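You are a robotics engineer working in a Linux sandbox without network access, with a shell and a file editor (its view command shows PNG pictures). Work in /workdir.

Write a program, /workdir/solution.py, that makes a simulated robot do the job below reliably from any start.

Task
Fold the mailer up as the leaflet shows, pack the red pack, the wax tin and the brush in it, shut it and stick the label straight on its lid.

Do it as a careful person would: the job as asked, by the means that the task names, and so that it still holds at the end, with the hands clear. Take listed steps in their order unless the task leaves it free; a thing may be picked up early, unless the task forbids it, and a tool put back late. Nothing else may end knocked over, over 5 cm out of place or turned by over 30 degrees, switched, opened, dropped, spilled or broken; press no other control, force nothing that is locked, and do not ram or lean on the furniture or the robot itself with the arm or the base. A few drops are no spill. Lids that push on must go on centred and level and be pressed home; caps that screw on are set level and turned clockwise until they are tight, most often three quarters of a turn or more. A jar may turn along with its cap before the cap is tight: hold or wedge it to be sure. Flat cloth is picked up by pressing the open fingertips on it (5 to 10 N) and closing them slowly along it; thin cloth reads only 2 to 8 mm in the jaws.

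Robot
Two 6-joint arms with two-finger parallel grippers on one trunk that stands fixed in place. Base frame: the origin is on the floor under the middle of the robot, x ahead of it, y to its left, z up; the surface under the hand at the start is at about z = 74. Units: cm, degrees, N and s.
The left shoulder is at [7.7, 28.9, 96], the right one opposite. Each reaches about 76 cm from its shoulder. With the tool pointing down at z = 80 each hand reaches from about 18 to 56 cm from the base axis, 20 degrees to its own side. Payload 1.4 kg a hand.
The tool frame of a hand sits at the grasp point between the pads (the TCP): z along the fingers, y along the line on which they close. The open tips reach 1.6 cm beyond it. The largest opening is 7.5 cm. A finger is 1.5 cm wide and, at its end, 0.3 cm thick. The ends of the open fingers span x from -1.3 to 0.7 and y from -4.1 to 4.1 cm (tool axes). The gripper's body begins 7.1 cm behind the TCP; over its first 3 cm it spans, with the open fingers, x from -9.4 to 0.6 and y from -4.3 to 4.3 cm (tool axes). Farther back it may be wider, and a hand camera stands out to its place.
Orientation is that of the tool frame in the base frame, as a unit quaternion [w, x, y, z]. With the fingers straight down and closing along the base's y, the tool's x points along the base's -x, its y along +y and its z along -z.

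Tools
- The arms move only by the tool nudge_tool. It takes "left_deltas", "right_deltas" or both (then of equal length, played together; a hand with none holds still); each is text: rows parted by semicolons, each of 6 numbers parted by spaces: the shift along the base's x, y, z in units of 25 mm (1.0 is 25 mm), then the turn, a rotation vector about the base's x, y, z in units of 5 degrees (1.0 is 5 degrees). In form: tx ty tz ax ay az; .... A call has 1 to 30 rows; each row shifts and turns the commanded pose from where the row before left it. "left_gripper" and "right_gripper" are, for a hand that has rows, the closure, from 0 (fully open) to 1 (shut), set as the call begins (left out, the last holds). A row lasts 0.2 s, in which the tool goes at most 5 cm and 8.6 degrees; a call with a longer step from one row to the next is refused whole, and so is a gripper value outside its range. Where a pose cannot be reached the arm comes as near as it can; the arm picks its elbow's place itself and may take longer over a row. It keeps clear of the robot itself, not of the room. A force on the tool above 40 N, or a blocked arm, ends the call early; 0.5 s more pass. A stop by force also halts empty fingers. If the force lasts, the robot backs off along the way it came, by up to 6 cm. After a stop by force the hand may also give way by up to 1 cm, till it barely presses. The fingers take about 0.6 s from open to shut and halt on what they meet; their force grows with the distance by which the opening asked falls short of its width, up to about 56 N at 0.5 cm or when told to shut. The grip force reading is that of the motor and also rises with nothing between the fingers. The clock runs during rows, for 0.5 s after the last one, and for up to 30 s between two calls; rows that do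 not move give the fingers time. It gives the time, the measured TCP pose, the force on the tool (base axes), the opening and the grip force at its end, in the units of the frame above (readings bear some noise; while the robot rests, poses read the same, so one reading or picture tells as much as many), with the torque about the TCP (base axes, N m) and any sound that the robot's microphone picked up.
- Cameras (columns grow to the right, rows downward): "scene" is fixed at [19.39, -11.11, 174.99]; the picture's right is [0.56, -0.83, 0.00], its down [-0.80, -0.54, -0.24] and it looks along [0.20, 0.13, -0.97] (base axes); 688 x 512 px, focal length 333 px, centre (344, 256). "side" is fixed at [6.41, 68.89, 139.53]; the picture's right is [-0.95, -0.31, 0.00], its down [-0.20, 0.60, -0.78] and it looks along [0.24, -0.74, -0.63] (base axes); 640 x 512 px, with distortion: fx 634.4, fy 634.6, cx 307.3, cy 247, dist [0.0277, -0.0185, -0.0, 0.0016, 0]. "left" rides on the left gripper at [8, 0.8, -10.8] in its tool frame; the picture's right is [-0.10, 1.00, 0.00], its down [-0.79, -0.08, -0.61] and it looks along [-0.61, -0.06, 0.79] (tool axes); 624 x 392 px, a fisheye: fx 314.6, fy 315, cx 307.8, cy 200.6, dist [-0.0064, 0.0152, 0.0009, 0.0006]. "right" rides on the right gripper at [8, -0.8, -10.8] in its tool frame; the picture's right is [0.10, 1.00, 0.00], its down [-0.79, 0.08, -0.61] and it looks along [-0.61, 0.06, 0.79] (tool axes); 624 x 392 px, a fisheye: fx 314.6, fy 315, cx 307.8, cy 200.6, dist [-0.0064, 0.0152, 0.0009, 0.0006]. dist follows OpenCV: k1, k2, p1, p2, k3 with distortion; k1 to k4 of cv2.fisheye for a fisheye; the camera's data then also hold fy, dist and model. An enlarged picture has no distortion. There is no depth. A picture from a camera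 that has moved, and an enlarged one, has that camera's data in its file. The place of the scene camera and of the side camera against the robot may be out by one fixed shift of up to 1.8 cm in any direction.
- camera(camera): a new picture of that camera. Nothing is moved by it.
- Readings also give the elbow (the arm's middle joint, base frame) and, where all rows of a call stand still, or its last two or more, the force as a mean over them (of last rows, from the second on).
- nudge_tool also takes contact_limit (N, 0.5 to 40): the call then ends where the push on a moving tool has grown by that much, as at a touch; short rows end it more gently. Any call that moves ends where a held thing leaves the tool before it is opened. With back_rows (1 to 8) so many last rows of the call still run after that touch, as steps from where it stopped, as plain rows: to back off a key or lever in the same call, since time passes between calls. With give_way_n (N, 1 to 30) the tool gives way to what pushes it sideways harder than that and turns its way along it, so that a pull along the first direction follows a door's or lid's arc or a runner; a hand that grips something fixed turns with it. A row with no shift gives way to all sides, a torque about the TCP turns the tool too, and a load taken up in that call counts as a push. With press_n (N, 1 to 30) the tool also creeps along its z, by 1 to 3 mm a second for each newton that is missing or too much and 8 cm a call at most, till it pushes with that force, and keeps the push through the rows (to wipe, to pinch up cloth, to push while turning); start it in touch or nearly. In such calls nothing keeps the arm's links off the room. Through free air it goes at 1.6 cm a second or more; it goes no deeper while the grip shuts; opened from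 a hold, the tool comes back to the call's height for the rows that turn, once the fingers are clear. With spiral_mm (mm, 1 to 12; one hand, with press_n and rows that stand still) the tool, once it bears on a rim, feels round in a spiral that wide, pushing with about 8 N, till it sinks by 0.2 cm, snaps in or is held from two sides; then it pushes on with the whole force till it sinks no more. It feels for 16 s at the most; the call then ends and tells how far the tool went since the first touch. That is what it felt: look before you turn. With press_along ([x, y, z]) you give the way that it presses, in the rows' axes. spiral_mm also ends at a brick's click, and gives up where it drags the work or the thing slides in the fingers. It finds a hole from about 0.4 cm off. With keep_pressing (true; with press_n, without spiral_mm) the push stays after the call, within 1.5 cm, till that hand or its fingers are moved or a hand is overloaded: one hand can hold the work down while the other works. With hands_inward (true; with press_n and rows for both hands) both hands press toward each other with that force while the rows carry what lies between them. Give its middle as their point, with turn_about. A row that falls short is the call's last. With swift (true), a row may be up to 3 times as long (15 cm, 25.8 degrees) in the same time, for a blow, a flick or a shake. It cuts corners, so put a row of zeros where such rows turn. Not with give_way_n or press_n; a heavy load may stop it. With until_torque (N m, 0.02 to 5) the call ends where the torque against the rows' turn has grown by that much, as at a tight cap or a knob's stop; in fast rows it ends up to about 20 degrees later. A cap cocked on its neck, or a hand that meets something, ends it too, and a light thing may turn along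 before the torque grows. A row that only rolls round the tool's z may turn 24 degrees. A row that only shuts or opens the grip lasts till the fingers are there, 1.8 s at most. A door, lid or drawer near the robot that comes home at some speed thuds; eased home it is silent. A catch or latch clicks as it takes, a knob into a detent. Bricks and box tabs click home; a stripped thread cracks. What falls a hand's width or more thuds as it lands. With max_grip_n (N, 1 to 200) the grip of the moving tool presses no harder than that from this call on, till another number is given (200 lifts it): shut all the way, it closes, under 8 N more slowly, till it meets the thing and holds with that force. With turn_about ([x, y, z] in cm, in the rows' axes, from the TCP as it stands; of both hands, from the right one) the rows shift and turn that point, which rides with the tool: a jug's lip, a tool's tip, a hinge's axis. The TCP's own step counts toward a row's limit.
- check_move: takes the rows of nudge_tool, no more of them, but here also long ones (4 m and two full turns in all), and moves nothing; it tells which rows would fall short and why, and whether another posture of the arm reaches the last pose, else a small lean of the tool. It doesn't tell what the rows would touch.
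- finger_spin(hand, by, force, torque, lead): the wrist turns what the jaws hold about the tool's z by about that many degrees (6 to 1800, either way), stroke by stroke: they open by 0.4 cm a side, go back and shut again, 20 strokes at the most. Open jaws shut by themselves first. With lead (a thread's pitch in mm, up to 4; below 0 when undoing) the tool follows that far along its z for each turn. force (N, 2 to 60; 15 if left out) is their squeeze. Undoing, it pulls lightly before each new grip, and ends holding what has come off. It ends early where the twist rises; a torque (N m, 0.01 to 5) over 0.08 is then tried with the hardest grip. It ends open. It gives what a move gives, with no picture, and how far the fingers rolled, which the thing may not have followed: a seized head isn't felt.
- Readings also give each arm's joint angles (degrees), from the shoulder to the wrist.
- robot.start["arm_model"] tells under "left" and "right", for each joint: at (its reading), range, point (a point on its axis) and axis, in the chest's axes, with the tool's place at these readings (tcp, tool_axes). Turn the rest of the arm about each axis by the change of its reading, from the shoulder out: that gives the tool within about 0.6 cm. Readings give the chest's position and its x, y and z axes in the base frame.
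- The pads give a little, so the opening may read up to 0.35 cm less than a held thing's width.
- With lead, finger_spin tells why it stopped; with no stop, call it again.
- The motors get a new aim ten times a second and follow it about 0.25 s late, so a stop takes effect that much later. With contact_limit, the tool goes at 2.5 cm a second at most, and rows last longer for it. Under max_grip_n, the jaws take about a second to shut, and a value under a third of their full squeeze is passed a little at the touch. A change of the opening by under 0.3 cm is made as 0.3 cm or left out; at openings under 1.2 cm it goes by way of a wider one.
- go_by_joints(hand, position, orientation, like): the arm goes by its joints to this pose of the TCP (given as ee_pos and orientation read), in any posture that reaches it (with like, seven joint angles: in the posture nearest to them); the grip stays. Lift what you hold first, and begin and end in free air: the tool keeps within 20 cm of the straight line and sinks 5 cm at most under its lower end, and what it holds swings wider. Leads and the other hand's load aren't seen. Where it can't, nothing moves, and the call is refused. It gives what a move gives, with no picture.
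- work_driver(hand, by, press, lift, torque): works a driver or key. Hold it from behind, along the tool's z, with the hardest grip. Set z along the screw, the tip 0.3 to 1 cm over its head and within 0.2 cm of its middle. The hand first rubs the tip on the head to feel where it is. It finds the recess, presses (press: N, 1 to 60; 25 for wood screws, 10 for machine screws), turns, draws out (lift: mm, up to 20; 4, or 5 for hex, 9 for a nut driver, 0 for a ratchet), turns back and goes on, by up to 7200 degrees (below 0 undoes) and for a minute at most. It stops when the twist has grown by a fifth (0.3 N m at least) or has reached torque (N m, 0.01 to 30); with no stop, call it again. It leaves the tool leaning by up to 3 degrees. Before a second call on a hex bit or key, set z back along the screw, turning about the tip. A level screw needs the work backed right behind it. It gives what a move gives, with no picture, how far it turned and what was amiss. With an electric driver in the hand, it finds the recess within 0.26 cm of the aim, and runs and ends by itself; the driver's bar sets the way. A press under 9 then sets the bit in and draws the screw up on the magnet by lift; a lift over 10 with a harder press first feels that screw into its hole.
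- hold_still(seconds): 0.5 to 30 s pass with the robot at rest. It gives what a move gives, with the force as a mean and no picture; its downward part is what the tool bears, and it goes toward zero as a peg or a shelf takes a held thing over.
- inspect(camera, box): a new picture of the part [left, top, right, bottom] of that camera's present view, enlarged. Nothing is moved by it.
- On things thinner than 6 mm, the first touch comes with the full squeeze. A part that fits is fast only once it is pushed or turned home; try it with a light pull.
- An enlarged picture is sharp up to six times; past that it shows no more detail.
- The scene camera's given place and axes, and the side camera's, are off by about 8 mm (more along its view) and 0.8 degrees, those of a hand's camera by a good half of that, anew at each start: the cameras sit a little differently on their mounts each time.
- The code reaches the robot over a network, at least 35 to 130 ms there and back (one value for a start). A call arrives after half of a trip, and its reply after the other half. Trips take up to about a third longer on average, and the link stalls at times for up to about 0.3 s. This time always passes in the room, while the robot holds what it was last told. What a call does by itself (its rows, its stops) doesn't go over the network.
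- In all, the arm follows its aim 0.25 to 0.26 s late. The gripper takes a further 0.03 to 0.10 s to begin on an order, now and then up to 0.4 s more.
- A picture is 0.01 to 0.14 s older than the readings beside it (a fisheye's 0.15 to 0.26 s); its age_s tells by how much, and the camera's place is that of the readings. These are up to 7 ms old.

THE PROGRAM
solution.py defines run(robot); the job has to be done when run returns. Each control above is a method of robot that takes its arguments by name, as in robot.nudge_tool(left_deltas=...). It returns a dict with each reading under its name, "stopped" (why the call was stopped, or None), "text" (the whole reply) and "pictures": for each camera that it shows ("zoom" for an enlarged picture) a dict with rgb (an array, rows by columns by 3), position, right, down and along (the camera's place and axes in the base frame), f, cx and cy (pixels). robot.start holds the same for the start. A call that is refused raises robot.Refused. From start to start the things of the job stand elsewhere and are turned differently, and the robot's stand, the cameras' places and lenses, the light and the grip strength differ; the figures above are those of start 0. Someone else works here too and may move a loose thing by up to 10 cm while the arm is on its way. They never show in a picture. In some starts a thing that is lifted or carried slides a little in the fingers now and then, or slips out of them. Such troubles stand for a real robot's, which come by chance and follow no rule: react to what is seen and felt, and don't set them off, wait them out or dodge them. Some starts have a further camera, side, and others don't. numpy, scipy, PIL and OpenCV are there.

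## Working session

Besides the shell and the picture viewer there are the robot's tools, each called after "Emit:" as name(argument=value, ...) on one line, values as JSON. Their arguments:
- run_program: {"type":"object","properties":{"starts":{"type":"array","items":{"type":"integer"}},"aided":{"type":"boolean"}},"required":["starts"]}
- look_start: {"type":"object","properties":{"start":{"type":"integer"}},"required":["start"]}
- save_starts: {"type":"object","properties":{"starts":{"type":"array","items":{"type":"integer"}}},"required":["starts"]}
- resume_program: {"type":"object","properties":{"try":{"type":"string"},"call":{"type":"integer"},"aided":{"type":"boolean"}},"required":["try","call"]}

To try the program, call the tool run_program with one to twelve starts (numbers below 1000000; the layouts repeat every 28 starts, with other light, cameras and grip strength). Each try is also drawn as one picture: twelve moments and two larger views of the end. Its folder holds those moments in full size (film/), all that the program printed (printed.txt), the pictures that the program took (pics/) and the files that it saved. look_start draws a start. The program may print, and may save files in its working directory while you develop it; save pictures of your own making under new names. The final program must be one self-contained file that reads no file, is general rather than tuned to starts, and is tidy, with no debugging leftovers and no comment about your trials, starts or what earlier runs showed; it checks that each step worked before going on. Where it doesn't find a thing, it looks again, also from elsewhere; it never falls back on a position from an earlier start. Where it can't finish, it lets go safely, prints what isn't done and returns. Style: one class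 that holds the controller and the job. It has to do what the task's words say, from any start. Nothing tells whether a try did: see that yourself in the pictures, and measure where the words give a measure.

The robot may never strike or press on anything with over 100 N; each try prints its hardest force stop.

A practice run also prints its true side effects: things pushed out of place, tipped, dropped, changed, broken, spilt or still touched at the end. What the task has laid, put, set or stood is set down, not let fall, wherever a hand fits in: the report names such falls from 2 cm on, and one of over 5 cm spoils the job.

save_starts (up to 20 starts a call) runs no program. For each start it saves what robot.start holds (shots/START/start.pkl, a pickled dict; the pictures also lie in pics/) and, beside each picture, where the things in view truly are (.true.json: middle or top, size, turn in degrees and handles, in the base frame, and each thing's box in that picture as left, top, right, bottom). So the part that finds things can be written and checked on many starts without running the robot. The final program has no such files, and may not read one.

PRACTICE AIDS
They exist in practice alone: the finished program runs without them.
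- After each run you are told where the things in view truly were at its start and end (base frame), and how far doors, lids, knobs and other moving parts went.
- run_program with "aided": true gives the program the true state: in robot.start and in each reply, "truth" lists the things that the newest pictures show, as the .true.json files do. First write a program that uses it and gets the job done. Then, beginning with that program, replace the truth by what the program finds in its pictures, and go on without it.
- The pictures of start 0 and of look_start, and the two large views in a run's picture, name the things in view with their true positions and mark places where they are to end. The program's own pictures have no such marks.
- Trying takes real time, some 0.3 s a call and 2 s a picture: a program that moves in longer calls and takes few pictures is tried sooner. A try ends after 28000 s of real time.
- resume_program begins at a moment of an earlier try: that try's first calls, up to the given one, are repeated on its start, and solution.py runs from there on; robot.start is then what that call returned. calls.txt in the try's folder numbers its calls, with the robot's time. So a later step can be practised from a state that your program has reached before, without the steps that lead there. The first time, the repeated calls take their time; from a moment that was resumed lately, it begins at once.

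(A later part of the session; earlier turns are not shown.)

Emit:
run_program(starts=[0,1,2,4,5,6,7,8,10,11,14,19], aided=true)

```text
start 0: the program ran to its end; ended at 1852 s after 1051 calls; force stops 3, the hardest at 62 N; side effects: so mailer right front ear is still touched; so mailer left front ear is still touched; so mailer left back ear is still touched; picture: runs/120_start0/film.png
truly, at the start (base frame, cm): mailer middle [31.3, 2.7, 74.1], turned -82.0 degrees; red pack middle [22.1, -24.4, 74.8], turned 34.0 degrees; mailer inside top [31.7, 2.7, 74.3], turned -82.0 degrees; wax tin middle [34.6, -27.1, 74.8], turned -168.0 degrees; brush middle [54.7, -16.7, 74.9], turned -5.0 degrees; label middle [38.3, 32.6, 81.5], turned -88.0 degrees; mailer right inner wall middle [34.1, -17.0, 74.1], turned to 0.0 degrees (shut 90.0, open 0.0); mailer left outer wall middle [29.5, 15.6, 74.1], turned to -0.0 degrees (shut 90.0, open 0.0); mailer right wall top middle [33.6, -13.6, 74.1], turned to 0.0 degrees (shut 90.0, open 0.0); mailer left wall top middle [29.0, 19.0, 74.1], turned to 0.0 degrees (shut 90.0, open 0.0); mailer left back ear middle [38.2, 15.8, 74.1], turned to 0.0 degrees (shut 90.0, open 0.0); mailer right outer wall middle [33.1, -10.2, 74.1], turned to -0.0 degrees (shut 90.0, open 0.0); mailer left front ear middle [21.1, 13.3, 74.1], turned to -0.0 degrees (shut 90.0, open 0.0); mailer left inner wall middle [28.6, 22.4, 74.1], turned to 0.0 degrees (shut 90.0, open 0.0); mailer back wall middle [40.1, 3.9, 74.1], turned to -0.0 degrees (shut 90.0, open 0.0); mailer right front ear middle [24.4, -10.4, 74.1], turned to -0.0 degrees (shut 90.0, open 0.0)
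truly, at the end (base frame, cm): mailer middle [43.8, -0.5, 74.6], turned -103.0 degrees; red pack middle [22.1, -24.4, 74.8], turned 34.0 degrees; mailer inside top [44.2, -0.6, 74.8], turned -103.0 degrees; wax tin middle [52.8, -41.3, 74.8], turned -114.0 degrees; brush middle [55.1, -29.2, 74.9], turned -90.0 degrees; label middle [38.2, 32.7, 81.5], turned -89.0 degrees; mailer right front ear middle [37.9, -9.1, 77.6], turned to 87.0 degrees (shut 90.0, open 0.0); mailer left front ear middle [42.3, 9.5, 78.4], turned to 88.3 degrees (shut 90.0, open 0.0); mailer left outer wall middle [46.8, 12.2, 75.2], turned to 0.7 degrees (shut 90.0, open 0.0); mailer left back ear middle [49.1, 8.0, 78.1], turned to 88.7 degrees (shut 90.0, open 0.0); mailer right outer wall middle [40.9, -13.1, 74.2], turned to 2.8 degrees (shut 90.0, open 0.0); mailer right back ear middle [44.7, -10.8, 77.3], turned to 84.8 degrees (shut 90.0, open 0.0); mailer left wall top middle [47.6, 15.6, 75.4], turned to 0.4 degrees (shut 90.0, open 0.0); mailer right wall top middle [40.1, -16.5, 74.4], turned to 35.6 degrees (shut 90.0, open 0.0); mailer right inner wall middle [39.5, -19.2, 76.4], turned to -0.2 degrees (shut 90.0, open 0.0); mailer front wall middle [37.7, 0.8, 77.6], turned to 79.1 degrees (shut 90.0, open 0.0)
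truly, parts that move: mailer right inner wall turns from 90 (shut) to 0 (open) degrees: 0 at the start, -0.8 to 13.7 on the way, -0.2 at the end; mailer left outer wall turns from 90 (shut) to 0 (open) degrees: -0 at the start, -0.1 to 8 on the way, 0.7 at the end; mailer right wall top turns from 90 (shut) to 0 (open) degrees: 0 at the start, 0 to 37.9 on the way, 35.6 at the end; mailer left wall top turns from 90 (shut) to 0 (open) degrees: 0 at the start, 0 to 0.9 on the way, 0.4 at the end; mailer left back ear turns from 90 (shut) to 0 (open) degrees: 0 at the start, 0 to 167.8 on the way, 88.7 at the end; mailer right outer wall turns from 90 (shut) to 0 (open) degrees: -0 at the start, -2 to 6.1 on the way, 2.8 at the end; mailer left front ear turns from 90 (shut) to 0 (open) degrees: -0 at the start, -15 to 172 on the way, 88.3 at the end; mailer left inner wall turns from 90 (shut) to 0 (open) degrees: 0 at the start, 0 to 0.7 on the way, 0.2 at the end
FAILED RuntimeError('too many troubles') [('go', 2048), ('run', 1958), ('fold_up', 1680), ('retry', 1250), ('fold_right_side', 1668), ('fold_side', 1605), ('seat_tabs', 1583), ('held', 1427), ('_init', 2039)]
{'nudge_tool': 2114.3, 'camera': 159.2, 'inspect': 28.6, 'tr': 11, 'go_by_joints': 0.4} 113

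start 1: the program ran to its end; ended at 1454 s after 820 calls; force stops 0; side effects: none; picture: runs/120_start1/film.png
truly, at the start (base frame, cm): mailer middle [26.6, -4.7, 74.1], turned -121.0 degrees; red pack middle [24.3, -34.8, 74.8], turned -85.0 degrees; mailer inside top [27.0, -4.9, 74.3], turned -121.0 degrees; wax tin middle [34.0, -39.0, 74.8], turned -96.0 degrees; brush middle [49.6, -31.2, 74.9], turned 109.0 degrees; label middle [43.6, 18.7, 81.5], turned -90.0 degrees; mailer left outer wall middle [33.3, 6.5, 74.1], turned to -0.0 degrees (shut 90.0, open 0.0); mailer front wall middle [19.1, -0.2, 74.1], turned to 0.0 degrees (shut 90.0, open 0.0); mailer left front ear middle [25.3, 10.1, 74.1], turned to -0.0 degrees (shut 90.0, open 0.0); mailer left wall top middle [35.1, 9.5, 74.1], turned to 0.0 degrees (shut 90.0, open 0.0); mailer back wall middle [34.2, -9.2, 74.1], turned to -0.0 degrees (shut 90.0, open 0.0); mailer left back ear middle [40.2, 1.2, 74.1], turned to 0.0 degrees (shut 90.0, open 0.0); mailer right lid wing middle [36.0, -23.1, 74.1], turned to 0.0 degrees (shut 90.0, open 0.0); mailer left inner wall middle [36.8, 12.4, 74.1], turned to 0.0 degrees (shut 90.0, open 0.0); mailer right back ear middle [27.9, -19.4, 74.1], turned to 0.0 degrees (shut 90.0, open 0.0); mailer right front ear middle [13.0, -10.5, 74.1], turned to -0.0 degrees (shut 90.0, open 0.0)
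truly, at the end (base frame, cm): mailer middle [40.3, -25.2, 74.1], turned -103.0 degrees; red pack middle [43.5, -21.2, 75.1], turned -98.0 degrees; mailer inside top [40.7, -25.3, 74.3], turned -103.0 degrees; wax tin middle [39.8, -24.2, 76.3], turned 6.0 degrees; brush middle [50.7, -33.1, 74.9], turned 138.0 degrees; label middle [43.6, 18.7, 81.5], turned -90.0 degrees; mailer right lid wing middle [43.4, -37.2, 86.0], turned to -0.1 degrees (shut 90.0, open 0.0); mailer right wall top middle [38.2, -34.4, 80.5], turned to 77.4 degrees (shut 90.0, open 0.0); mailer tuck flap middle [46.1, -26.5, 94.2], turned to -0.2 degrees (shut 90.0, open 0.0); mailer right outer wall middle [38.1, -34.8, 77.3], turned to 89.7 degrees (shut 90.0, open 0.0); mailer right inner wall middle [38.3, -34.1, 77.5], turned to 101.8 degrees (shut 90.0, open 0.0); mailer lid middle [45.9, -26.5, 85.9], turned to -0.7 degrees (shut 90.0, open 0.0); mailer right back ear middle [41.3, -35.1, 77.2], turned to 89.5 degrees (shut 90.0, open 0.0); mailer front wall middle [34.8, -23.9, 77.3], turned to 89.1 degrees (shut 90.0, open 0.0); mailer back wall middle [45.9, -26.5, 77.3], turned to 89.8 degrees (shut 90.0, open 0.0); mailer left wall top middle [42.5, -15.9, 80.5], turned to 81.1 degrees (shut 90.0, open 0.0)
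truly, parts that move: mailer left outer wall turns from 90 (shut) to 0 (open) degrees: -0 at the start, -3.5 to 90.4 on the way, 89.6 at the end; mailer front wall turns from 90 (shut) to 0 (open) degrees: 0 at the start, 0 to 143.8 on the way, 89.1 at the end; mailer left front ear turns from 90 (shut) to 0 (open) degrees: -0 at the start, -19.6 to 172 on the way, 89.5 at the end; mailer left wall top turns from 90 (shut) to 0 (open) degrees: 0 at the start, -0.1 to 99.5 on the way, 81.1 at the end; mailer back wall turns from 90 (shut) to 0 (open) degrees: -0 at the start, -0.1 to 89.9 on the way, 89.8 at the end; mailer left back ear turns from 90 (shut) to 0 (open) degrees: 0 at the start, 0 to 170 on the way, 89.5 at the end; mailer right lid wing turns from 90 (shut) to 0 (open) degrees: 0 at the start, -0.1 to 0.1 on the way, -0.1 at the end; mailer left inner wall turns from 90 (shut) to 0 (open) degrees: 0 at the start, 0 to 109.5 on the way, 98.2 at the end
Stopped: the brush could not be moved. Not done: packing it, shutting it, labelling it.
820 1794
{'nudge_tool': 1521.6, 'camera': 124.9, 'inspect': 22.4, 'tr': 8, 'go_by_joints': 2.4} 117

start 2: the program ran to its end; ended at 1641 s after 981 calls; force stops 2, the hardest at 40 N; side effects: none; picture: runs/120_start2/film.png
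truly, at the start (base frame, cm): mailer middle [24.8, 12.3, 74.1], turned -113.0 degrees; red pack middle [29.4, -16.7, 74.8], turned -43.0 degrees; mailer inside top [25.2, 12.2, 74.3], turned -113.0 degrees; wax tin middle [42.6, -23.7, 74.8], turned 136.0 degrees; brush middle [41.1, -14.4, 74.9], turned -37.0 degrees; label middle [39.7, 36.9, 81.5], turned -61.0 degrees; mailer left outer wall middle [29.8, 24.3, 74.1], turned to -0.0 degrees (shut 90.0, open 0.0); mailer left back ear middle [37.4, 20.0, 74.1], turned to 0.0 degrees (shut 90.0, open 0.0); mailer left wall top middle [31.2, 27.5, 74.1], turned to 0.0 degrees (shut 90.0, open 0.0); mailer left inner wall middle [32.5, 30.7, 74.1], turned to 0.0 degrees (shut 90.0, open 0.0); mailer right lid wing middle [36.6, -4.6, 74.1], turned to 0.0 degrees (shut 90.0, open 0.0); mailer right back ear middle [28.1, -2.1, 74.1], turned to 0.0 degrees (shut 90.0, open 0.0); mailer left front ear middle [21.5, 26.7, 74.1], turned to -0.0 degrees (shut 90.0, open 0.0); mailer back wall middle [32.9, 8.9, 74.1], turned to -0.0 degrees (shut 90.0, open 0.0); mailer left lid wing middle [45.2, 15.7, 74.1], turned to 0.0 degrees (shut 90.0, open 0.0); mailer right inner wall middle [17.0, -6.0, 74.1], turned to 0.0 degrees (shut 90.0, open 0.0)
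truly, at the end (base frame, cm): mailer middle [45.1, -3.1, 75.3], turned -101.0 degrees; red pack middle [60.8, -24.2, 74.8], turned -83.0 degrees; mailer inside top [45.5, -3.1, 75.4], turned -101.0 degrees; wax tin middle [63.7, -36.8, 74.8], turned 125.0 degrees; brush middle [52.9, -46.1, 74.9], turned -109.0 degrees; label middle [39.7, 36.9, 81.5], turned -61.0 degrees; label feeder middle [43.3, 38.8, 77.7], turned -61.0 degrees; mailer right inner wall middle [43.1, -18.2, 79.1], turned to 82.5 degrees (shut 90.0, open 0.0); mailer right wall top middle [42.3, -19.2, 76.2], turned to 27.5 degrees (shut 90.0, open 0.0); mailer right outer wall middle [42.8, -15.8, 75.6], turned to 6.1 degrees (shut 90.0, open 0.0); mailer right front ear middle [40.4, -11.8, 79.5], turned to 91.0 degrees (shut 90.0, open 0.0); mailer left inner wall middle [48.8, 16.5, 75.4], turned to 0.3 degrees (shut 90.0, open 0.0); mailer right back ear middle [50.0, -14.0, 77.8], turned to 80.8 degrees (shut 90.0, open 0.0); mailer left wall top middle [48.1, 13.2, 75.4], turned to 0.3 degrees (shut 90.0, open 0.0); mailer left front ear middle [43.8, 6.9, 79.6], turned to 89.3 degrees (shut 90.0, open 0.0); mailer right lid wing middle [58.5, -16.8, 80.2], turned to -1.2 degrees (shut 90.0, open 0.0)
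truly, parts that move: mailer left outer wall turns from 90 (shut) to 0 (open) degrees: -0 at the start, -0 to 8.5 on the way, 0.3 at the end; mailer left back ear turns from 90 (shut) to 0 (open) degrees: 0 at the start, 0 to 172 on the way, 89.3 at the end; mailer left wall top turns from 90 (shut) to 0 (open) degrees: 0 at the start, -0.2 to 0.8 on the way, 0.3 at the end; mailer left inner wall turns from 90 (shut) to 0 (open) degrees: 0 at the start, 0 to 0.6 on the way, 0.3 at the end; mailer right lid wing turns from 90 (shut) to 0 (open) degrees: 0 at the start, -3.3 to 0.1 on the way, -1.2 at the end; mailer right back ear turns from 90 (shut) to 0 (open) degrees: 0 at the start, -0.1 to 166.2 on the way, 80.8 at the end; mailer left front ear turns from 90 (shut) to 0 (open) degrees: -0 at the start, -8.9 to 172 on the way, 89.3 at the end; mailer back wall turns from 90 (shut) to 0 (open) degrees: -0 at the start, -0.1 to 92.3 on the way, 43.3 at the end
Stopped: the mailer cannot be made out. Not done: folding the mailer, packing it, shutting it, labelling it.
981 2240
{'nudge_tool': 1992.3, 'camera': 135.5, 'inspect': 28.6, 'go_by_joints': 4.4, 'tr': 7} 71

start 4: the program ran to its end; ended at 1468 s after 869 calls; force stops 2, the hardest at 43 N; side effects: so mailer is still touched; so mailer right front ear is still touched; so mailer left front ear is still touched; so mailer left side is still touched; picture: runs/120_start4/film.png
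truly, at the start (base frame, cm): mailer middle [38.9, 7.8, 74.1], turned -74.0 degrees; red pack middle [50.3, -21.3, 74.8], turned -92.0 degrees; mailer inside top [39.3, 7.9, 74.3], turned -74.0 degrees; wax tin middle [29.3, -23.0, 74.8], turned 146.0 degrees; brush middle [60.6, -28.9, 74.9], turned 119.0 degrees; label middle [44.7, 39.6, 81.5], turned -124.0 degrees; mailer front wall middle [30.4, 5.4, 74.1], turned to 0.0 degrees (shut 90.0, open 0.0); mailer left front ear middle [27.3, 16.9, 74.1], turned to -0.0 degrees (shut 90.0, open 0.0); mailer left outer wall middle [35.3, 20.3, 74.1], turned to -0.0 degrees (shut 90.0, open 0.0); mailer left wall top middle [34.4, 23.6, 74.1], turned to 0.0 degrees (shut 90.0, open 0.0); mailer back wall middle [47.4, 10.2, 74.1], turned to -0.0 degrees (shut 90.0, open 0.0); mailer left inner wall middle [33.5, 26.9, 74.1], turned to 0.0 degrees (shut 90.0, open 0.0); mailer left back ear middle [43.9, 21.7, 74.1], turned to 0.0 degrees (shut 90.0, open 0.0); mailer right front ear middle [33.8, -6.1, 74.1], turned to -0.0 degrees (shut 90.0, open 0.0); mailer right outer wall middle [42.4, -4.7, 74.1], turned to -0.0 degrees (shut 90.0, open 0.0); mailer right wall top middle [43.4, -8.1, 74.1], turned to 0.0 degrees (shut 90.0, open 0.0)
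truly, at the end (base frame, cm): mailer middle [46.4, 2.9, 74.2], turned -67.0 degrees; red pack middle [61.8, -41.7, 74.8], turned -102.0 degrees; mailer inside top [46.8, 3.0, 74.3], turned -67.0 degrees; wax tin middle [51.9, -41.9, 74.8], turned 128.0 degrees; brush middle [60.6, -28.9, 74.9], turned 119.0 degrees; label middle [44.7, 39.6, 81.5], turned -124.0 degrees; mailer right front ear middle [47.0, -7.2, 77.3], turned to 90.4 degrees (shut 90.0, open 0.0); mailer left front ear middle [39.7, 10.4, 77.3], turned to 89.2 degrees (shut 90.0, open 0.0); mailer left outer wall middle [41.4, 14.9, 74.2], turned to 0.4 degrees (shut 90.0, open 0.0); mailer right outer wall middle [51.4, -9.1, 74.3], turned to 1.9 degrees (shut 90.0, open 0.0); mailer right inner wall middle [52.5, -11.8, 77.7], turned to 70.3 degrees (shut 90.0, open 0.0); mailer left wall top middle [40.1, 18.1, 74.2], turned to 0.0 degrees (shut 90.0, open 0.0); mailer left back ear middle [48.4, 14.0, 78.1], turned to 89.0 degrees (shut 90.0, open 0.0); mailer right wall top middle [52.7, -12.3, 74.6], turned to 33.7 degrees (shut 90.0, open 0.0); mailer right back ear middle [55.7, -3.6, 78.0], turned to 90.2 degrees (shut 90.0, open 0.0); mailer front wall middle [41.0, 0.6, 77.3], turned to 86.2 degrees (shut 90.0, open 0.0)
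truly, parts that move: mailer front wall turns from 90 (shut) to 0 (open) degrees: 0 at the start, 0 to 141.1 on the way, 86.2 at the end; mailer left front ear turns from 90 (shut) to 0 (open) degrees: -0 at the start, -12.7 to 172 on the way, 89.2 at the end; mailer left outer wall turns from 90 (shut) to 0 (open) degrees: -0 at the start, -0.9 to 9.2 on the way, 0.4 at the end; mailer left wall top turns from 90 (shut) to 0 (open) degrees: 0 at the start, 0 to 0.3 on the way, 0 at the end; mailer back wall turns from 90 (shut) to 0 (open) degrees: -0 at the start, -0.1 to 90.2 on the way, 44.1 at the end; mailer left inner wall turns from 90 (shut) to 0 (open) degrees: 0 at the start, 0 to 0.2 on the way, -0 at the end; mailer left back ear turns from 90 (shut) to 0 (open) degrees: 0 at the start, 0 to 172 on the way, 89 at the end; mailer right front ear turns from 90 (shut) to 0 (open) degrees: -0 at the start, -12.7 to 172 on the way, 90.4 at the end
FAILED RuntimeError('too many troubles') [('go', 2048), ('run', 1958), ('fold_up', 1680), ('retry', 1250), ('fold_right_side', 1668), ('fold_side', 1605), ('seat_tabs', 1583), ('held', 1427), ('_init', 2039)]
{'nudge_tool': 1930.2, 'camera': 115.6, 'tr': 11, 'inspect': 22.2, 'go_by_joints': 4.1} 54

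start 5: the program ran to its end; ended at 1387 s after 799 calls; force stops 0; side effects: none; picture: runs/120_start5/film.png
truly, at the start (base frame, cm): mailer middle [29.3, 11.1, 74.1], turned -94.0 degrees; red pack middle [28.3, -23.1, 74.8], turned 91.0 degrees; mailer inside top [29.7, 11.1, 74.3], turned -94.0 degrees; wax tin middle [39.1, -20.2, 74.8], turned -173.0 degrees; brush middle [51.8, -11.4, 74.9], turned 115.0 degrees; label middle [34.2, 45.2, 81.5], turned -87.0 degrees; mailer left outer wall middle [30.1, 24.1, 74.1], turned to -0.0 degrees (shut 90.0, open 0.0); mailer front wall middle [20.5, 11.7, 74.1], turned to 0.0 degrees (shut 90.0, open 0.0); mailer back wall middle [38.1, 10.6, 74.1], turned to -0.0 degrees (shut 90.0, open 0.0); mailer left front ear middle [21.4, 23.7, 74.1], turned to -0.0 degrees (shut 90.0, open 0.0); mailer left back ear middle [38.7, 22.5, 74.1], turned to 0.0 degrees (shut 90.0, open 0.0); mailer left wall top middle [30.3, 27.6, 74.1], turned to 0.0 degrees (shut 90.0, open 0.0); mailer left inner wall middle [30.6, 31.0, 74.1], turned to 0.0 degrees (shut 90.0, open 0.0); mailer right outer wall middle [28.5, -1.8, 74.1], turned to -0.0 degrees (shut 90.0, open 0.0); mailer lid middle [46.7, 10.0, 74.1], turned to -0.0 degrees (shut 90.0, open 0.0); mailer left lid wing middle [47.4, 21.0, 74.1], turned to 0.0 degrees (shut 90.0, open 0.0)
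truly, at the end (base frame, cm): mailer middle [41.5, -3.3, 74.1], turned -92.0 degrees; red pack middle [66.0, -36.7, 74.8], turned 83.0 degrees; mailer inside top [41.9, -3.3, 74.3], turned -92.0 degrees; wax tin middle [56.0, -36.8, 74.8], turned 120.0 degrees; brush middle [54.0, -46.7, 74.9], turned 70.0 degrees; label middle [34.2, 45.2, 81.5], turned -87.0 degrees; label feeder middle [38.2, 45.4, 77.7], turned -87.0 degrees; mailer right lid wing middle [46.9, -14.6, 86.0], turned to -1.2 degrees (shut 90.0, open 0.0); mailer right back ear middle [44.3, -12.9, 77.2], turned to 89.5 degrees (shut 90.0, open 0.0); mailer right outer wall middle [41.1, -13.1, 77.3], turned to 89.7 degrees (shut 90.0, open 0.0); mailer right wall top middle [41.1, -12.8, 80.5], turned to 77.7 degrees (shut 90.0, open 0.0); mailer right inner wall middle [41.1, -12.4, 77.5], turned to 101.5 degrees (shut 90.0, open 0.0); mailer right front ear middle [37.9, -12.7, 77.2], turned to 89.5 degrees (shut 90.0, open 0.0); mailer left lid wing middle [47.7, 7.5, 86.0], turned to -0.6 degrees (shut 90.0, open 0.0); mailer back wall middle [47.2, -3.5, 77.3], turned to 89.3 degrees (shut 90.0, open 0.0); mailer left wall top middle [41.9, 6.2, 80.5], turned to 86.2 degrees (shut 90.0, open 0.0)
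truly, parts that move: mailer left outer wall turns from 90 (shut) to 0 (open) degrees: -0 at the start, -2.1 to 90.5 on the way, 89.6 at the end; mailer front wall turns from 90 (shut) to 0 (open) degrees: 0 at the start, 0 to 145.4 on the way, 89.2 at the end; mailer back wall turns from 90 (shut) to 0 (open) degrees: -0 at the start, -0.1 to 89.9 on the way, 89.3 at the end; mailer left front ear turns from 90 (shut) to 0 (open) degrees: -0 at the start, -23.8 to 172 on the way, 89.6 at the end; mailer left back ear turns from 90 (shut) to 0 (open) degrees: 0 at the start, 0 to 170.8 on the way, 89.5 at the end; mailer left wall top turns from 90 (shut) to 0 (open) degrees: 0 at the start, -0.4 to 99.3 on the way, 86.2 at the end; mailer left inner wall turns from 90 (shut) to 0 (open) degrees: 0 at the start, -0.2 to 105 on the way, 93.2 at the end; mailer right outer wall turns from 90 (shut) to 0 (open) degrees: -0 at the start, -0 to 90.4 on the way, 89.7 at the end
FAILED RuntimeError('too many troubles') [('go', 2048), ('run', 1958), ('pack', 1228), ('retry', 1250), ('carry_item', 1208), ('held', 1427), ('_init', 2039)]
{'nudge_tool': 1584.5, 'camera': 100.8, 'inspect': 17.8, 'tr': 11, 'go_by_joints': 0.5} 51

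start 6: the program ran to its end; ended at 1682 s after 943 calls; force stops 1, the hardest at 56 N; side effects: none; picture: runs/120_start6/film.png
truly, at the start (base frame, cm): mailer middle [43.1, 3.5, 74.1], turned -115.0 degrees; red pack middle [37.4, -36.6, 74.8], turned -68.0 degrees; mailer inside top [43.4, 3.3, 74.3], turned -115.0 degrees; wax tin middle [61.2, -28.1, 74.8], turned -71.0 degrees; brush middle [52.3, -29.5, 74.9], turned -58.0 degrees; label middle [54.4, 32.4, 81.5], turned -73.0 degrees; mailer front wall middle [35.1, 7.2, 74.1], turned to 0.0 degrees (shut 90.0, open 0.0); mailer right inner wall middle [34.7, -14.6, 74.1], turned to 0.0 degrees (shut 90.0, open 0.0); mailer left front ear middle [40.2, 18.0, 74.1], turned to -0.0 degrees (shut 90.0, open 0.0); mailer right wall top middle [36.2, -11.5, 74.1], turned to 0.0 degrees (shut 90.0, open 0.0); mailer right front ear middle [30.2, -3.8, 74.1], turned to -0.0 degrees (shut 90.0, open 0.0); mailer right outer wall middle [37.6, -8.3, 74.1], turned to -0.0 degrees (shut 90.0, open 0.0); mailer left outer wall middle [48.5, 15.3, 74.1], turned to -0.0 degrees (shut 90.0, open 0.0); mailer right back ear middle [45.9, -11.0, 74.1], turned to 0.0 degrees (shut 90.0, open 0.0); mailer left wall top middle [50.0, 18.4, 74.1], turned to 0.0 degrees (shut 90.0, open 0.0); mailer back wall middle [51.1, -0.2, 74.1], turned to -0.0 degrees (shut 90.0, open 0.0)
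truly, at the end (base frame, cm): mailer middle [41.2, -6.8, 74.1], turned -92.0 degrees; red pack middle [40.6, -1.3, 75.1], turned -87.0 degrees; mailer inside top [41.6, -6.8, 74.3], turned -92.0 degrees; wax tin middle [40.2, -6.2, 75.1], turned -69.0 degrees; brush middle [40.0, -11.8, 75.2], turned -92.0 degrees; label middle [54.4, 32.4, 81.5], turned -73.0 degrees; mailer right wall top middle [40.9, -16.3, 80.5], turned to 81.3 degrees (shut 90.0, open 0.0); mailer right front ear middle [37.8, -16.2, 77.2], turned to 89.5 degrees (shut 90.0, open 0.0); mailer right outer wall middle [40.9, -16.6, 77.3], turned to 89.6 degrees (shut 90.0, open 0.0); mailer right inner wall middle [41.0, -15.9, 77.5], turned to 98.0 degrees (shut 90.0, open 0.0); mailer right lid wing middle [41.1, -14.9, 78.0], turned to 103.3 degrees (shut 90.0, open 0.0); mailer right back ear middle [44.0, -16.4, 77.1], turned to 89.5 degrees (shut 90.0, open 0.0); label feeder middle [58.3, 33.6, 77.7], turned -73.0 degrees; mailer lid middle [41.2, -6.8, 80.2], turned to 91.5 degrees (shut 90.0, open 0.0); mailer front wall middle [35.5, -6.6, 77.3], turned to 89.4 degrees (shut 90.0, open 0.0); mailer tuck flap middle [35.8, -6.6, 77.2], turned to 88.1 degrees (shut 90.0, open 0.0)
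truly, parts that move: mailer front wall turns from 90 (shut) to 0 (open) degrees: 0 at the start, 0 to 142.4 on the way, 89.4 at the end; mailer right inner wall turns from 90 (shut) to 0 (open) degrees: 0 at the start, 0 to 110.2 on the way, 98 at the end; mailer left front ear turns from 90 (shut) to 0 (open) degrees: -0 at the start, -16 to 172 on the way, 89.5 at the end; mailer right wall top turns from 90 (shut) to 0 (open) degrees: 0 at the start, -0.1 to 95.4 on the way, 81.3 at the end; mailer right front ear turns from 90 (shut) to 0 (open) degrees: -0 at the start, -16 to 172 on the way, 89.5 at the end; mailer right outer wall turns from 90 (shut) to 0 (open) degrees: -0 at the start, -0 to 90.5 on the way, 89.6 at the end; mailer left outer wall turns from 90 (shut) to 0 (open) degrees: -0 at the start, -0 to 90.5 on the way, 89.6 at the end; mailer right back ear turns from 90 (shut) to 0 (open) degrees: 0 at the start, 0 to 169.8 on the way, 89.5 at the end
Stopped: the lid is not shut. Not done: shutting it, labelling it.
943 2182
{'nudge_tool': 1961.2, 'camera': 134.7, 'tr': 10, 'inspect': 28.9, 'go_by_joints': 0.4} 51

start 7: the program ran to its end; ended at 1291 s after 729 calls; force stops 1, the hardest at 81 N; side effects: none; picture: runs/120_start7/film.png
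truly, at the start (base frame, cm): mailer middle [27.3, 12.0, 74.1], turned -69.0 degrees; red pack middle [26.2, -17.8, 74.8], turned -140.0 degrees; mailer inside top [27.7, 12.1, 74.3], turned -69.0 degrees; wax tin middle [46.0, -5.3, 74.8], turned 56.0 degrees; brush middle [37.7, -17.4, 74.9], turned -37.0 degrees; label middle [43.2, 36.7, 81.5], turned -67.0 degrees; mailer right front ear middle [23.5, -2.3, 74.1], turned to -0.0 degrees (shut 90.0, open 0.0); mailer right wall top middle [33.2, -3.4, 74.1], turned to 0.0 degrees (shut 90.0, open 0.0); mailer right outer wall middle [31.9, -0.2, 74.1], turned to -0.0 degrees (shut 90.0, open 0.0); mailer right inner wall middle [34.4, -6.6, 74.1], turned to 0.0 degrees (shut 90.0, open 0.0); mailer back wall middle [35.5, 15.1, 74.1], turned to -0.0 degrees (shut 90.0, open 0.0); mailer right back ear middle [39.7, 3.9, 74.1], turned to 0.0 degrees (shut 90.0, open 0.0); mailer front wall middle [19.1, 8.8, 74.1], turned to 0.0 degrees (shut 90.0, open 0.0); mailer left outer wall middle [22.6, 24.1, 74.1], turned to -0.0 degrees (shut 90.0, open 0.0); mailer left back ear middle [31.1, 26.3, 74.1], turned to 0.0 degrees (shut 90.0, open 0.0); mailer left wall top middle [21.4, 27.4, 74.1], turned to 0.0 degrees (shut 90.0, open 0.0)
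truly, at the end (base frame, cm): mailer middle [43.5, -8.3, 74.1], turned -96.0 degrees; red pack middle [45.1, -37.2, 74.8], turned -101.0 degrees; mailer inside top [43.9, -8.4, 74.3], turned -96.0 degrees; wax tin middle [54.3, -25.2, 74.8], turned 18.0 degrees; brush middle [56.4, -37.0, 74.9], turned -98.0 degrees; label middle [43.2, 36.7, 81.5], turned -67.0 degrees; mailer right back ear middle [45.6, -18.1, 77.2], turned to 89.5 degrees (shut 90.0, open 0.0); mailer right lid wing middle [48.1, -19.9, 86.0], turned to 0.1 degrees (shut 90.0, open 0.0); mailer right outer wall middle [42.4, -18.1, 77.3], turned to 89.6 degrees (shut 90.0, open 0.0); mailer right wall top middle [42.4, -17.8, 80.5], turned to 86.9 degrees (shut 90.0, open 0.0); mailer right inner wall middle [42.5, -17.4, 77.4], turned to 92.4 degrees (shut 90.0, open 0.0); mailer right front ear middle [39.3, -17.4, 77.2], turned to 89.5 degrees (shut 90.0, open 0.0); label feeder middle [46.9, 38.3, 77.7], turned -67.0 degrees; mailer back wall middle [49.2, -8.9, 77.3], turned to 89.2 degrees (shut 90.0, open 0.0); mailer lid middle [49.3, -9.0, 85.9], turned to -0.1 degrees (shut 90.0, open 0.0); mailer front wall middle [37.9, -7.7, 77.3], turned to 89.1 degrees (shut 90.0, open 0.0)
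truly, parts that move: mailer right front ear turns from 90 (shut) to 0 (open) degrees: -0 at the start, -17.5 to 172 on the way, 89.5 at the end; mailer right wall top turns from 90 (shut) to 0 (open) degrees: 0 at the start, -0.1 to 99.4 on the way, 86.9 at the end; mailer right outer wall turns from 90 (shut) to 0 (open) degrees: -0 at the start, -0 to 90.5 on the way, 89.6 at the end; mailer right inner wall turns from 90 (shut) to 0 (open) degrees: 0 at the start, 0 to 105.8 on the way, 92.4 at the end; mailer back wall turns from 90 (shut) to 0 (open) degrees: -0 at the start, -0 to 89.5 on the way, 89.2 at the end; mailer right back ear turns from 90 (shut) to 0 (open) degrees: 0 at the start, 0 to 167.5 on the way, 89.5 at the end; mailer front wall turns from 90 (shut) to 0 (open) degrees: 0 at the start, 0 to 143 on the way, 89.1 at the end; mailer left outer wall turns from 90 (shut) to 0 (open) degrees: -0 at the start, -0 to 90.5 on the way, 89.6 at the end
FAILED RuntimeError('too many troubles') [('go', 2048), ('run', 1958), ('pack', 1228), ('retry', 1250), ('carry_item', 1208), ('held', 1427), ('_init', 2039)]
{'nudge_tool': 1469.2, 'camera': 103.5, 'inspect': 18.2, 'tr': 11, 'go_by_joints': 0.4} 46

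start 8: the program ran to its end; ended at 1555 s after 892 calls; force stops 1, the hardest at 40 N; side effects: none; picture: runs/120_start8/film.png
truly, at the start (base frame, cm): mailer middle [31.3, -2.1, 74.1], turned -85.0 degrees; red pack middle [41.9, -36.7, 74.8], turned -30.0 degrees; mailer inside top [31.7, -2.1, 74.3], turned -85.0 degrees; wax tin middle [25.7, -36.4, 74.8], turned -136.0 degrees; brush middle [49.5, -27.4, 74.9], turned 27.0 degrees; label middle [33.0, 30.7, 81.5], turned -91.0 degrees; mailer left outer wall middle [30.3, 10.8, 74.1], turned to -0.0 degrees (shut 90.0, open 0.0); mailer left front ear middle [21.7, 9.1, 74.1], turned to -0.0 degrees (shut 90.0, open 0.0); mailer front wall middle [22.6, -2.8, 74.1], turned to 0.0 degrees (shut 90.0, open 0.0); mailer left wall top middle [30.0, 14.3, 74.1], turned to 0.0 degrees (shut 90.0, open 0.0); mailer left back ear middle [39.0, 10.5, 74.1], turned to 0.0 degrees (shut 90.0, open 0.0); mailer left inner wall middle [29.7, 17.7, 74.1], turned to 0.0 degrees (shut 90.0, open 0.0); mailer back wall middle [40.1, -1.4, 74.1], turned to -0.0 degrees (shut 90.0, open 0.0); mailer right front ear middle [23.6, -14.8, 74.1], turned to -0.0 degrees (shut 90.0, open 0.0); mailer right outer wall middle [32.3, -15.1, 74.1], turned to -0.0 degrees (shut 90.0, open 0.0); mailer left lid wing middle [47.9, 10.3, 74.1], turned to 0.0 degrees (shut 90.0, open 0.0)
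truly, at the end (base frame, cm): mailer middle [41.8, -14.1, 74.1], turned -94.0 degrees; red pack middle [54.2, -38.7, 74.8], turned -100.0 degrees; mailer inside top [42.2, -14.2, 74.3], turned -94.0 degrees; wax tin middle [25.7, -36.4, 74.8], turned -136.0 degrees; brush middle [51.3, -27.4, 74.9], turned 1.0 degrees; label middle [33.0, 30.7, 81.5], turned -91.0 degrees; mailer right lid wing middle [47.0, -25.5, 86.0], turned to 0.0 degrees (shut 90.0, open 0.0); mailer right back ear middle [44.4, -23.8, 77.2], turned to 89.5 degrees (shut 90.0, open 0.0); mailer right outer wall middle [41.1, -24.0, 77.3], turned to 89.7 degrees (shut 90.0, open 0.0); mailer right wall top middle [41.2, -23.6, 80.5], turned to 79.1 degrees (shut 90.0, open 0.0); mailer right inner wall middle [41.2, -23.3, 77.5], turned to 100.1 degrees (shut 90.0, open 0.0); label feeder middle [37.0, 30.6, 77.7], turned -91.0 degrees; mailer right front ear middle [38.0, -23.4, 77.2], turned to 89.5 degrees (shut 90.0, open 0.0); mailer back wall middle [47.5, -14.5, 77.3], turned to 89.0 degrees (shut 90.0, open 0.0); mailer lid middle [47.7, -14.5, 85.9], turned to -0.7 degrees (shut 90.0, open 0.0); mailer leaflet middle [76.2, -17.5, 87.3], turned -70.0 degrees
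truly, parts that move: mailer left outer wall turns from 90 (shut) to 0 (open) degrees: -0 at the start, -0 to 90.4 on the way, 89.6 at the end; mailer left front ear turns from 90 (shut) to 0 (open) degrees: -0 at the start, -7.3 to 172 on the way, 89.5 at the end; mailer front wall turns from 90 (shut) to 0 (open) degrees: 0 at the start, 0 to 138.5 on the way, 89.1 at the end; mailer left wall top turns from 90 (shut) to 0 (open) degrees: 0 at the start, -0.1 to 99.2 on the way, 80.3 at the end; mailer left back ear turns from 90 (shut) to 0 (open) degrees: 0 at the start, 0 to 170.2 on the way, 89.5 at the end; mailer left inner wall turns from 90 (shut) to 0 (open) degrees: 0 at the start, -0.1 to 107.7 on the way, 99 at the end; mailer back wall turns from 90 (shut) to 0 (open) degrees: -0 at the start, -0.1 to 89 on the way, 89 at the end; mailer right front ear turns from 90 (shut) to 0 (open) degrees: -0 at the start, -7.3 to 172 on the way, 89.5 at the end
FAILED RuntimeError('too many troubles') [('go', 2048), ('run', 1958), ('pack', 1228), ('retry', 1250), ('carry_item', 1208), ('held', 1427), ('_init', 2039)]
{'nudge_tool': 1762.8, 'camera': 125.3, 'inspect': 27.0, 'tr': 11, 'go_by_joints': 0.5} 53

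start 10: the program ran to its end; ended at 1051 s after 592 calls; force stops 0; side effects: none; picture: runs/120_start10/film.png
truly, at the start (base frame, cm): mailer middle [37.6, 3.1, 74.1], turned -97.0 degrees; red pack middle [46.6, -30.0, 74.8], turned 35.0 degrees; mailer inside top [38.0, 3.0, 74.3], turned -97.0 degrees; wax tin middle [57.7, -20.4, 74.8], turned 163.0 degrees; brush middle [27.5, -32.6, 74.9], turned 102.0 degrees; label middle [33.6, 40.3, 81.5], turned -107.0 degrees; mailer front wall middle [28.9, 4.1, 74.1], turned to 0.0 degrees (shut 90.0, open 0.0); mailer right inner wall middle [35.2, -16.7, 74.1], turned to 0.0 degrees (shut 90.0, open 0.0); mailer left front ear middle [30.4, 16.0, 74.1], turned to -0.0 degrees (shut 90.0, open 0.0); mailer right wall top middle [35.6, -13.3, 74.1], turned to 0.0 degrees (shut 90.0, open 0.0); mailer left outer wall middle [39.1, 16.0, 74.1], turned to -0.0 degrees (shut 90.0, open 0.0); mailer right outer wall middle [36.0, -9.8, 74.1], turned to -0.0 degrees (shut 90.0, open 0.0); mailer left wall top middle [39.6, 19.4, 74.1], turned to 0.0 degrees (shut 90.0, open 0.0); mailer right front ear middle [27.5, -7.8, 74.1], turned to -0.0 degrees (shut 90.0, open 0.0); mailer back wall middle [46.3, 2.0, 74.1], turned to -0.0 degrees (shut 90.0, open 0.0); mailer left back ear middle [47.6, 13.9, 74.1], turned to 0.0 degrees (shut 90.0, open 0.0)
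truly, at the end (base frame, cm): mailer middle [40.3, -6.5, 74.1], turned -93.0 degrees; red pack middle [53.3, -42.4, 74.8], turned 75.0 degrees; mailer inside top [40.7, -6.6, 74.3], turned -93.0 degrees; wax tin middle [57.7, -20.4, 74.8], turned 163.0 degrees; brush middle [27.5, -32.6, 74.9], turned 102.0 degrees; label middle [33.6, 40.3, 81.5], turned -107.0 degrees; mailer left lid wing middle [46.6, 4.2, 86.0], turned to 0.1 degrees (shut 90.0, open 0.0); mailer left wall top middle [40.7, 3.0, 80.5], turned to 80.5 degrees (shut 90.0, open 0.0); mailer left outer wall middle [40.7, 3.3, 77.3], turned to 89.6 degrees (shut 90.0, open 0.0); mailer left inner wall middle [40.7, 2.6, 77.5], turned to 98.7 degrees (shut 90.0, open 0.0); mailer left front ear middle [37.5, 3.1, 77.2], turned to 89.5 degrees (shut 90.0, open 0.0); mailer left back ear middle [43.9, 2.8, 77.2], turned to 89.5 degrees (shut 90.0, open 0.0); mailer tuck flap middle [46.2, -6.8, 94.2], turned to -0.0 degrees (shut 90.0, open 0.0); mailer lid middle [46.1, -6.8, 85.9], turned to -0.1 degrees (shut 90.0, open 0.0); mailer front wall middle [34.6, -6.3, 77.3], turned to 89.0 degrees (shut 90.0, open 0.0); mailer back wall middle [45.9, -6.8, 77.3], turned to 89.1 degrees (shut 90.0, open 0.0)
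truly, parts that move: mailer front wall turns from 90 (shut) to 0 (open) degrees: 0 at the start, 0 to 145.3 on the way, 89 at the end; mailer right inner wall turns from 90 (shut) to 0 (open) degrees: 0 at the start, 0 to 100.8 on the way, 98.7 at the end; mailer left front ear turns from 90 (shut) to 0 (open) degrees: -0 at the start, -23.8 to 172 on the way, 89.5 at the end; mailer right wall top turns from 90 (shut) to 0 (open) degrees: 0 at the start, 0 to 93.6 on the way, 80.6 at the end; mailer left outer wall turns from 90 (shut) to 0 (open) degrees: -0 at the start, -0 to 90.5 on the way, 89.6 at the end; mailer right outer wall turns from 90 (shut) to 0 (open) degrees: -0 at the start, -0 to 90.5 on the way, 89.6 at the end; mailer left wall top turns from 90 (shut) to 0 (open) degrees: 0 at the start, 0 to 99.3 on the way, 80.5 at the end; mailer right front ear turns from 90 (shut) to 0 (open) degrees: -0 at the start, -23.8 to 172 on the way, 89.5 at the end
FAILED RuntimeError('too many troubles') [('go', 2048), ('run', 1958), ('pack', 1228), ('retry', 1250), ('carry_item', 1208), ('held', 1427), ('_init', 2039)]
{'nudge_tool': 1033.9, 'camera': 93.7, 'inspect': 17.4, 'tr': 11} 37

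start 11: the program ran to its end; ended at 1321 s after 731 calls; force stops 2, the hardest at 49 N; side effects: none; picture: runs/120_start11/film.png
truly, at the start (base frame, cm): mailer middle [40.7, 4.3, 74.1], turned -89.0 degrees; red pack middle [36.5, -25.7, 74.8], turned -16.0 degrees; mailer inside top [41.1, 4.3, 74.3], turned -89.0 degrees; wax tin middle [55.3, -17.1, 74.8], turned 142.0 degrees; brush middle [45.2, -26.0, 74.9], turned 73.0 degrees; label middle [39.4, 39.2, 81.5], turned -87.0 degrees; mailer right inner wall middle [40.9, -15.6, 74.1], turned to 0.0 degrees (shut 90.0, open 0.0); mailer left front ear middle [31.9, 16.2, 74.1], turned to -0.0 degrees (shut 90.0, open 0.0); mailer front wall middle [31.9, 4.2, 74.1], turned to 0.0 degrees (shut 90.0, open 0.0); mailer right wall top middle [40.8, -12.2, 74.1], turned to 0.0 degrees (shut 90.0, open 0.0); mailer right outer wall middle [40.8, -8.7, 74.1], turned to -0.0 degrees (shut 90.0, open 0.0); mailer right front ear middle [32.1, -7.8, 74.1], turned to -0.0 degrees (shut 90.0, open 0.0); mailer left outer wall middle [40.5, 17.3, 74.1], turned to -0.0 degrees (shut 90.0, open 0.0); mailer left wall top middle [40.5, 20.8, 74.1], turned to 0.0 degrees (shut 90.0, open 0.0); mailer left inner wall middle [40.5, 24.2, 74.1], turned to 0.0 degrees (shut 90.0, open 0.0); mailer right back ear middle [49.5, -7.6, 74.1], turned to 0.0 degrees (shut 90.0, open 0.0)
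truly, at the end (base frame, cm): mailer middle [51.0, 3.7, 77.1], turned -69.0 degrees; red pack middle [51.9, -41.7, 74.8], turned -103.0 degrees; mailer inside top [51.4, 3.8, 77.0], turned -69.0 degrees; wax tin middle [63.3, -41.7, 74.8], turned 125.0 degrees; brush middle [53.6, -29.8, 74.9], turned 91.0 degrees; label middle [39.4, 39.2, 81.5], turned -87.0 degrees; label feeder middle [43.4, 39.3, 77.7], turned -87.0 degrees; mailer left front ear middle [46.7, 12.2, 81.3], turned to 89.5 degrees (shut 90.0, open 0.0); mailer left wall top middle [50.7, 13.8, 82.5], turned to 92.6 degrees (shut 90.0, open 0.0); mailer left outer wall middle [49.1, 13.5, 79.8], turned to 89.6 degrees (shut 90.0, open 0.0); mailer left inner wall middle [49.4, 12.8, 79.8], turned to 86.8 degrees (shut 90.0, open 0.0); mailer left back ear middle [55.0, 15.3, 76.7], turned to 89.9 degrees (shut 90.0, open 0.0); mailer right front ear middle [53.4, -5.6, 81.3], turned to 89.5 degrees (shut 90.0, open 0.0); mailer left lid wing middle [62.7, 19.9, 74.2], turned to 0.7 degrees (shut 90.0, open 0.0); mailer front wall middle [48.1, 2.6, 82.7], turned to 90.7 degrees (shut 90.0, open 0.0); mailer right outer wall middle [56.1, -4.9, 79.8], turned to 89.6 degrees (shut 90.0, open 0.0)
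truly, parts that move: mailer right inner wall turns from 90 (shut) to 0 (open) degrees: 0 at the start, 0 to 101.8 on the way, 98.7 at the end; mailer left front ear turns from 90 (shut) to 0 (open) degrees: -0 at the start, -23.3 to 172 on the way, 89.5 at the end; mailer front wall turns from 90 (shut) to 0 (open) degrees: 0 at the start, 0 to 145.1 on the way, 90.7 at the end; mailer right wall top turns from 90 (shut) to 0 (open) degrees: 0 at the start, 0 to 95 on the way, 80.5 at the end; mailer right outer wall turns from 90 (shut) to 0 (open) degrees: -0 at the start, -0 to 91.1 on the way, 89.6 at the end; mailer right front ear turns from 90 (shut) to 0 (open) degrees: -0 at the start, -23.3 to 172 on the way, 89.5 at the end; mailer left outer wall turns from 90 (shut) to 0 (open) degrees: -0 at the start, -0 to 90.5 on the way, 89.6 at the end; mailer left wall top turns from 90 (shut) to 0 (open) degrees: 0 at the start, 0 to 99.5 on the way, 92.6 at the end
Stopped: the right hand does not hold what it should. Not done: folding the mailer, packing it, shutting it, labelling it.
731 1728
{'nudge_tool': 1544.0, 'camera': 106.9, 'tr': 6, 'inspect': 19.7} 49

start 14: the program ran to its end; ended at 1931 s after 1168 calls; force stops 0; side effects: so label is still touched; picture: runs/120_start14/film.png
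truly, at the start (base frame, cm): mailer middle [27.2, 16.4, 74.1], turned -111.0 degrees; red pack middle [52.1, -19.0, 74.8], turned 16.0 degrees; mailer inside top [27.6, 16.3, 74.3], turned -111.0 degrees; wax tin middle [34.4, -13.0, 74.8], turned -175.0 degrees; brush middle [42.8, -9.8, 74.9], turned -169.0 degrees; label middle [32.1, 49.1, 81.5], turned -57.0 degrees; mailer right back ear middle [31.1, 2.2, 74.1], turned to 0.0 degrees (shut 90.0, open 0.0); mailer right lid wing middle [39.7, 0.0, 74.1], turned to 0.0 degrees (shut 90.0, open 0.0); mailer right inner wall middle [20.2, -2.2, 74.1], turned to 0.0 degrees (shut 90.0, open 0.0); mailer right wall top middle [21.4, 1.0, 74.1], turned to 0.0 degrees (shut 90.0, open 0.0); mailer right outer wall middle [22.7, 4.3, 74.1], turned to -0.0 degrees (shut 90.0, open 0.0); mailer back wall middle [35.5, 13.3, 74.1], turned to -0.0 degrees (shut 90.0, open 0.0); mailer front wall middle [19.0, 19.5, 74.1], turned to 0.0 degrees (shut 90.0, open 0.0); mailer left outer wall middle [31.8, 28.6, 74.1], turned to -0.0 degrees (shut 90.0, open 0.0); mailer left back ear middle [39.5, 24.6, 74.1], turned to 0.0 degrees (shut 90.0, open 0.0); mailer left front ear middle [23.3, 30.7, 74.1], turned to -0.0 degrees (shut 90.0, open 0.0)
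truly, at the end (base frame, cm): mailer middle [42.9, -4.5, 74.1], turned -110.0 degrees; red pack middle [44.1, 0.7, 75.1], turned -109.0 degrees; mailer inside top [43.3, -4.7, 74.3], turned -110.0 degrees; wax tin middle [41.9, -3.7, 75.1], turned 99.0 degrees; brush middle [40.3, -8.9, 75.2], turned 69.0 degrees; label middle [43.5, -5.2, 85.3], turned 59.0 degrees; mailer lid middle [43.0, -4.5, 80.2], turned to 91.5 degrees (shut 90.0, open 0.0); mailer tuck flap middle [37.9, -2.7, 77.2], turned to 88.1 degrees (shut 90.0, open 0.0); mailer front wall middle [37.6, -2.6, 77.3], turned to 89.4 degrees (shut 90.0, open 0.0); mailer right wall top middle [39.7, -13.5, 80.5], turned to 85.7 degrees (shut 90.0, open 0.0); mailer right lid wing middle [40.3, -12.3, 78.0], turned to 103.2 degrees (shut 90.0, open 0.0); mailer left wall top middle [46.1, 4.4, 80.5], turned to 85.6 degrees (shut 90.0, open 0.0); mailer back wall middle [48.2, -6.4, 77.3], turned to 90.9 degrees (shut 90.0, open 0.0); mailer right inner wall middle [39.8, -13.1, 77.4], turned to 93.7 degrees (shut 90.0, open 0.0); mailer right front ear middle [36.7, -12.4, 77.2], turned to 89.7 degrees (shut 90.0, open 0.0); mailer left lid wing middle [45.9, 3.3, 77.9], turned to 97.7 degrees (shut 90.0, open 0.0)
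truly, parts that move: mailer right back ear turns from 90 (shut) to 0 (open) degrees: 0 at the start, -0.1 to 169.6 on the way, 89.5 at the end; mailer right lid wing turns from 90 (shut) to 0 (open) degrees: 0 at the start, 0 to 172 on the way, 103.2 at the end; mailer right inner wall turns from 90 (shut) to 0 (open) degrees: 0 at the start, 0 to 105.5 on the way, 93.7 at the end; mailer right wall top turns from 90 (shut) to 0 (open) degrees: 0 at the start, -0.1 to 91 on the way, 85.7 at the end; mailer right outer wall turns from 90 (shut) to 0 (open) degrees: -0 at the start, -0.1 to 90.4 on the way, 89.6 at the end; mailer back wall turns from 90 (shut) to 0 (open) degrees: -0 at the start, -0 to 92.4 on the way, 90.9 at the end; mailer front wall turns from 90 (shut) to 0 (open) degrees: 0 at the start, 0 to 141.3 on the way, 89.4 at the end; mailer left outer wall turns from 90 (shut) to 0 (open) degrees: -0 at the start, -0 to 90.5 on the way, 89.6 at the end
FAILED RuntimeError('too many troubles') [('go', 2048), ('run', 1958), ('label', 1949), ('retry', 1250), ('fetch_label', 1909), ('go', 925), ('move', 782), ('_init', 2039)]
{'nudge_tool': 2243.5, 'camera': 157.8, 'tr': 11, 'inspect': 34.3, 'go_by_joints': 2.1} 90

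start 19: the program ran to its end; ended at 1657 s after 975 calls; force stops 0; side effects: none; picture: runs/120_start19/film.png
truly, at the start (base frame, cm): mailer middle [30.0, 9.5, 74.1], turned -110.0 degrees; red pack middle [18.6, -20.8, 74.8], turned -38.0 degrees; mailer inside top [30.4, 9.4, 74.3], turned -110.0 degrees; wax tin middle [48.4, -14.6, 74.8], turned -97.0 degrees; brush middle [33.6, -24.1, 74.9], turned -30.0 degrees; label middle [26.1, 44.2, 81.5], turned -85.0 degrees; mailer left outer wall middle [34.5, 21.8, 74.1], turned to -0.0 degrees (shut 90.0, open 0.0); mailer left back ear middle [42.3, 17.8, 74.1], turned to 0.0 degrees (shut 90.0, open 0.0); mailer left wall top middle [35.7, 25.0, 74.1], turned to 0.0 degrees (shut 90.0, open 0.0); mailer right wall top middle [24.4, -6.0, 74.1], turned to 0.0 degrees (shut 90.0, open 0.0); mailer left inner wall middle [36.9, 28.2, 74.1], turned to 0.0 degrees (shut 90.0, open 0.0); mailer right inner wall middle [23.2, -9.2, 74.1], turned to 0.0 degrees (shut 90.0, open 0.0); mailer back wall middle [38.3, 6.5, 74.1], turned to -0.0 degrees (shut 90.0, open 0.0); mailer left front ear middle [26.0, 23.8, 74.1], turned to -0.0 degrees (shut 90.0, open 0.0); mailer right outer wall middle [25.6, -2.7, 74.1], turned to -0.0 degrees (shut 90.0, open 0.0); mailer right back ear middle [34.1, -4.7, 74.1], turned to 0.0 degrees (shut 90.0, open 0.0)
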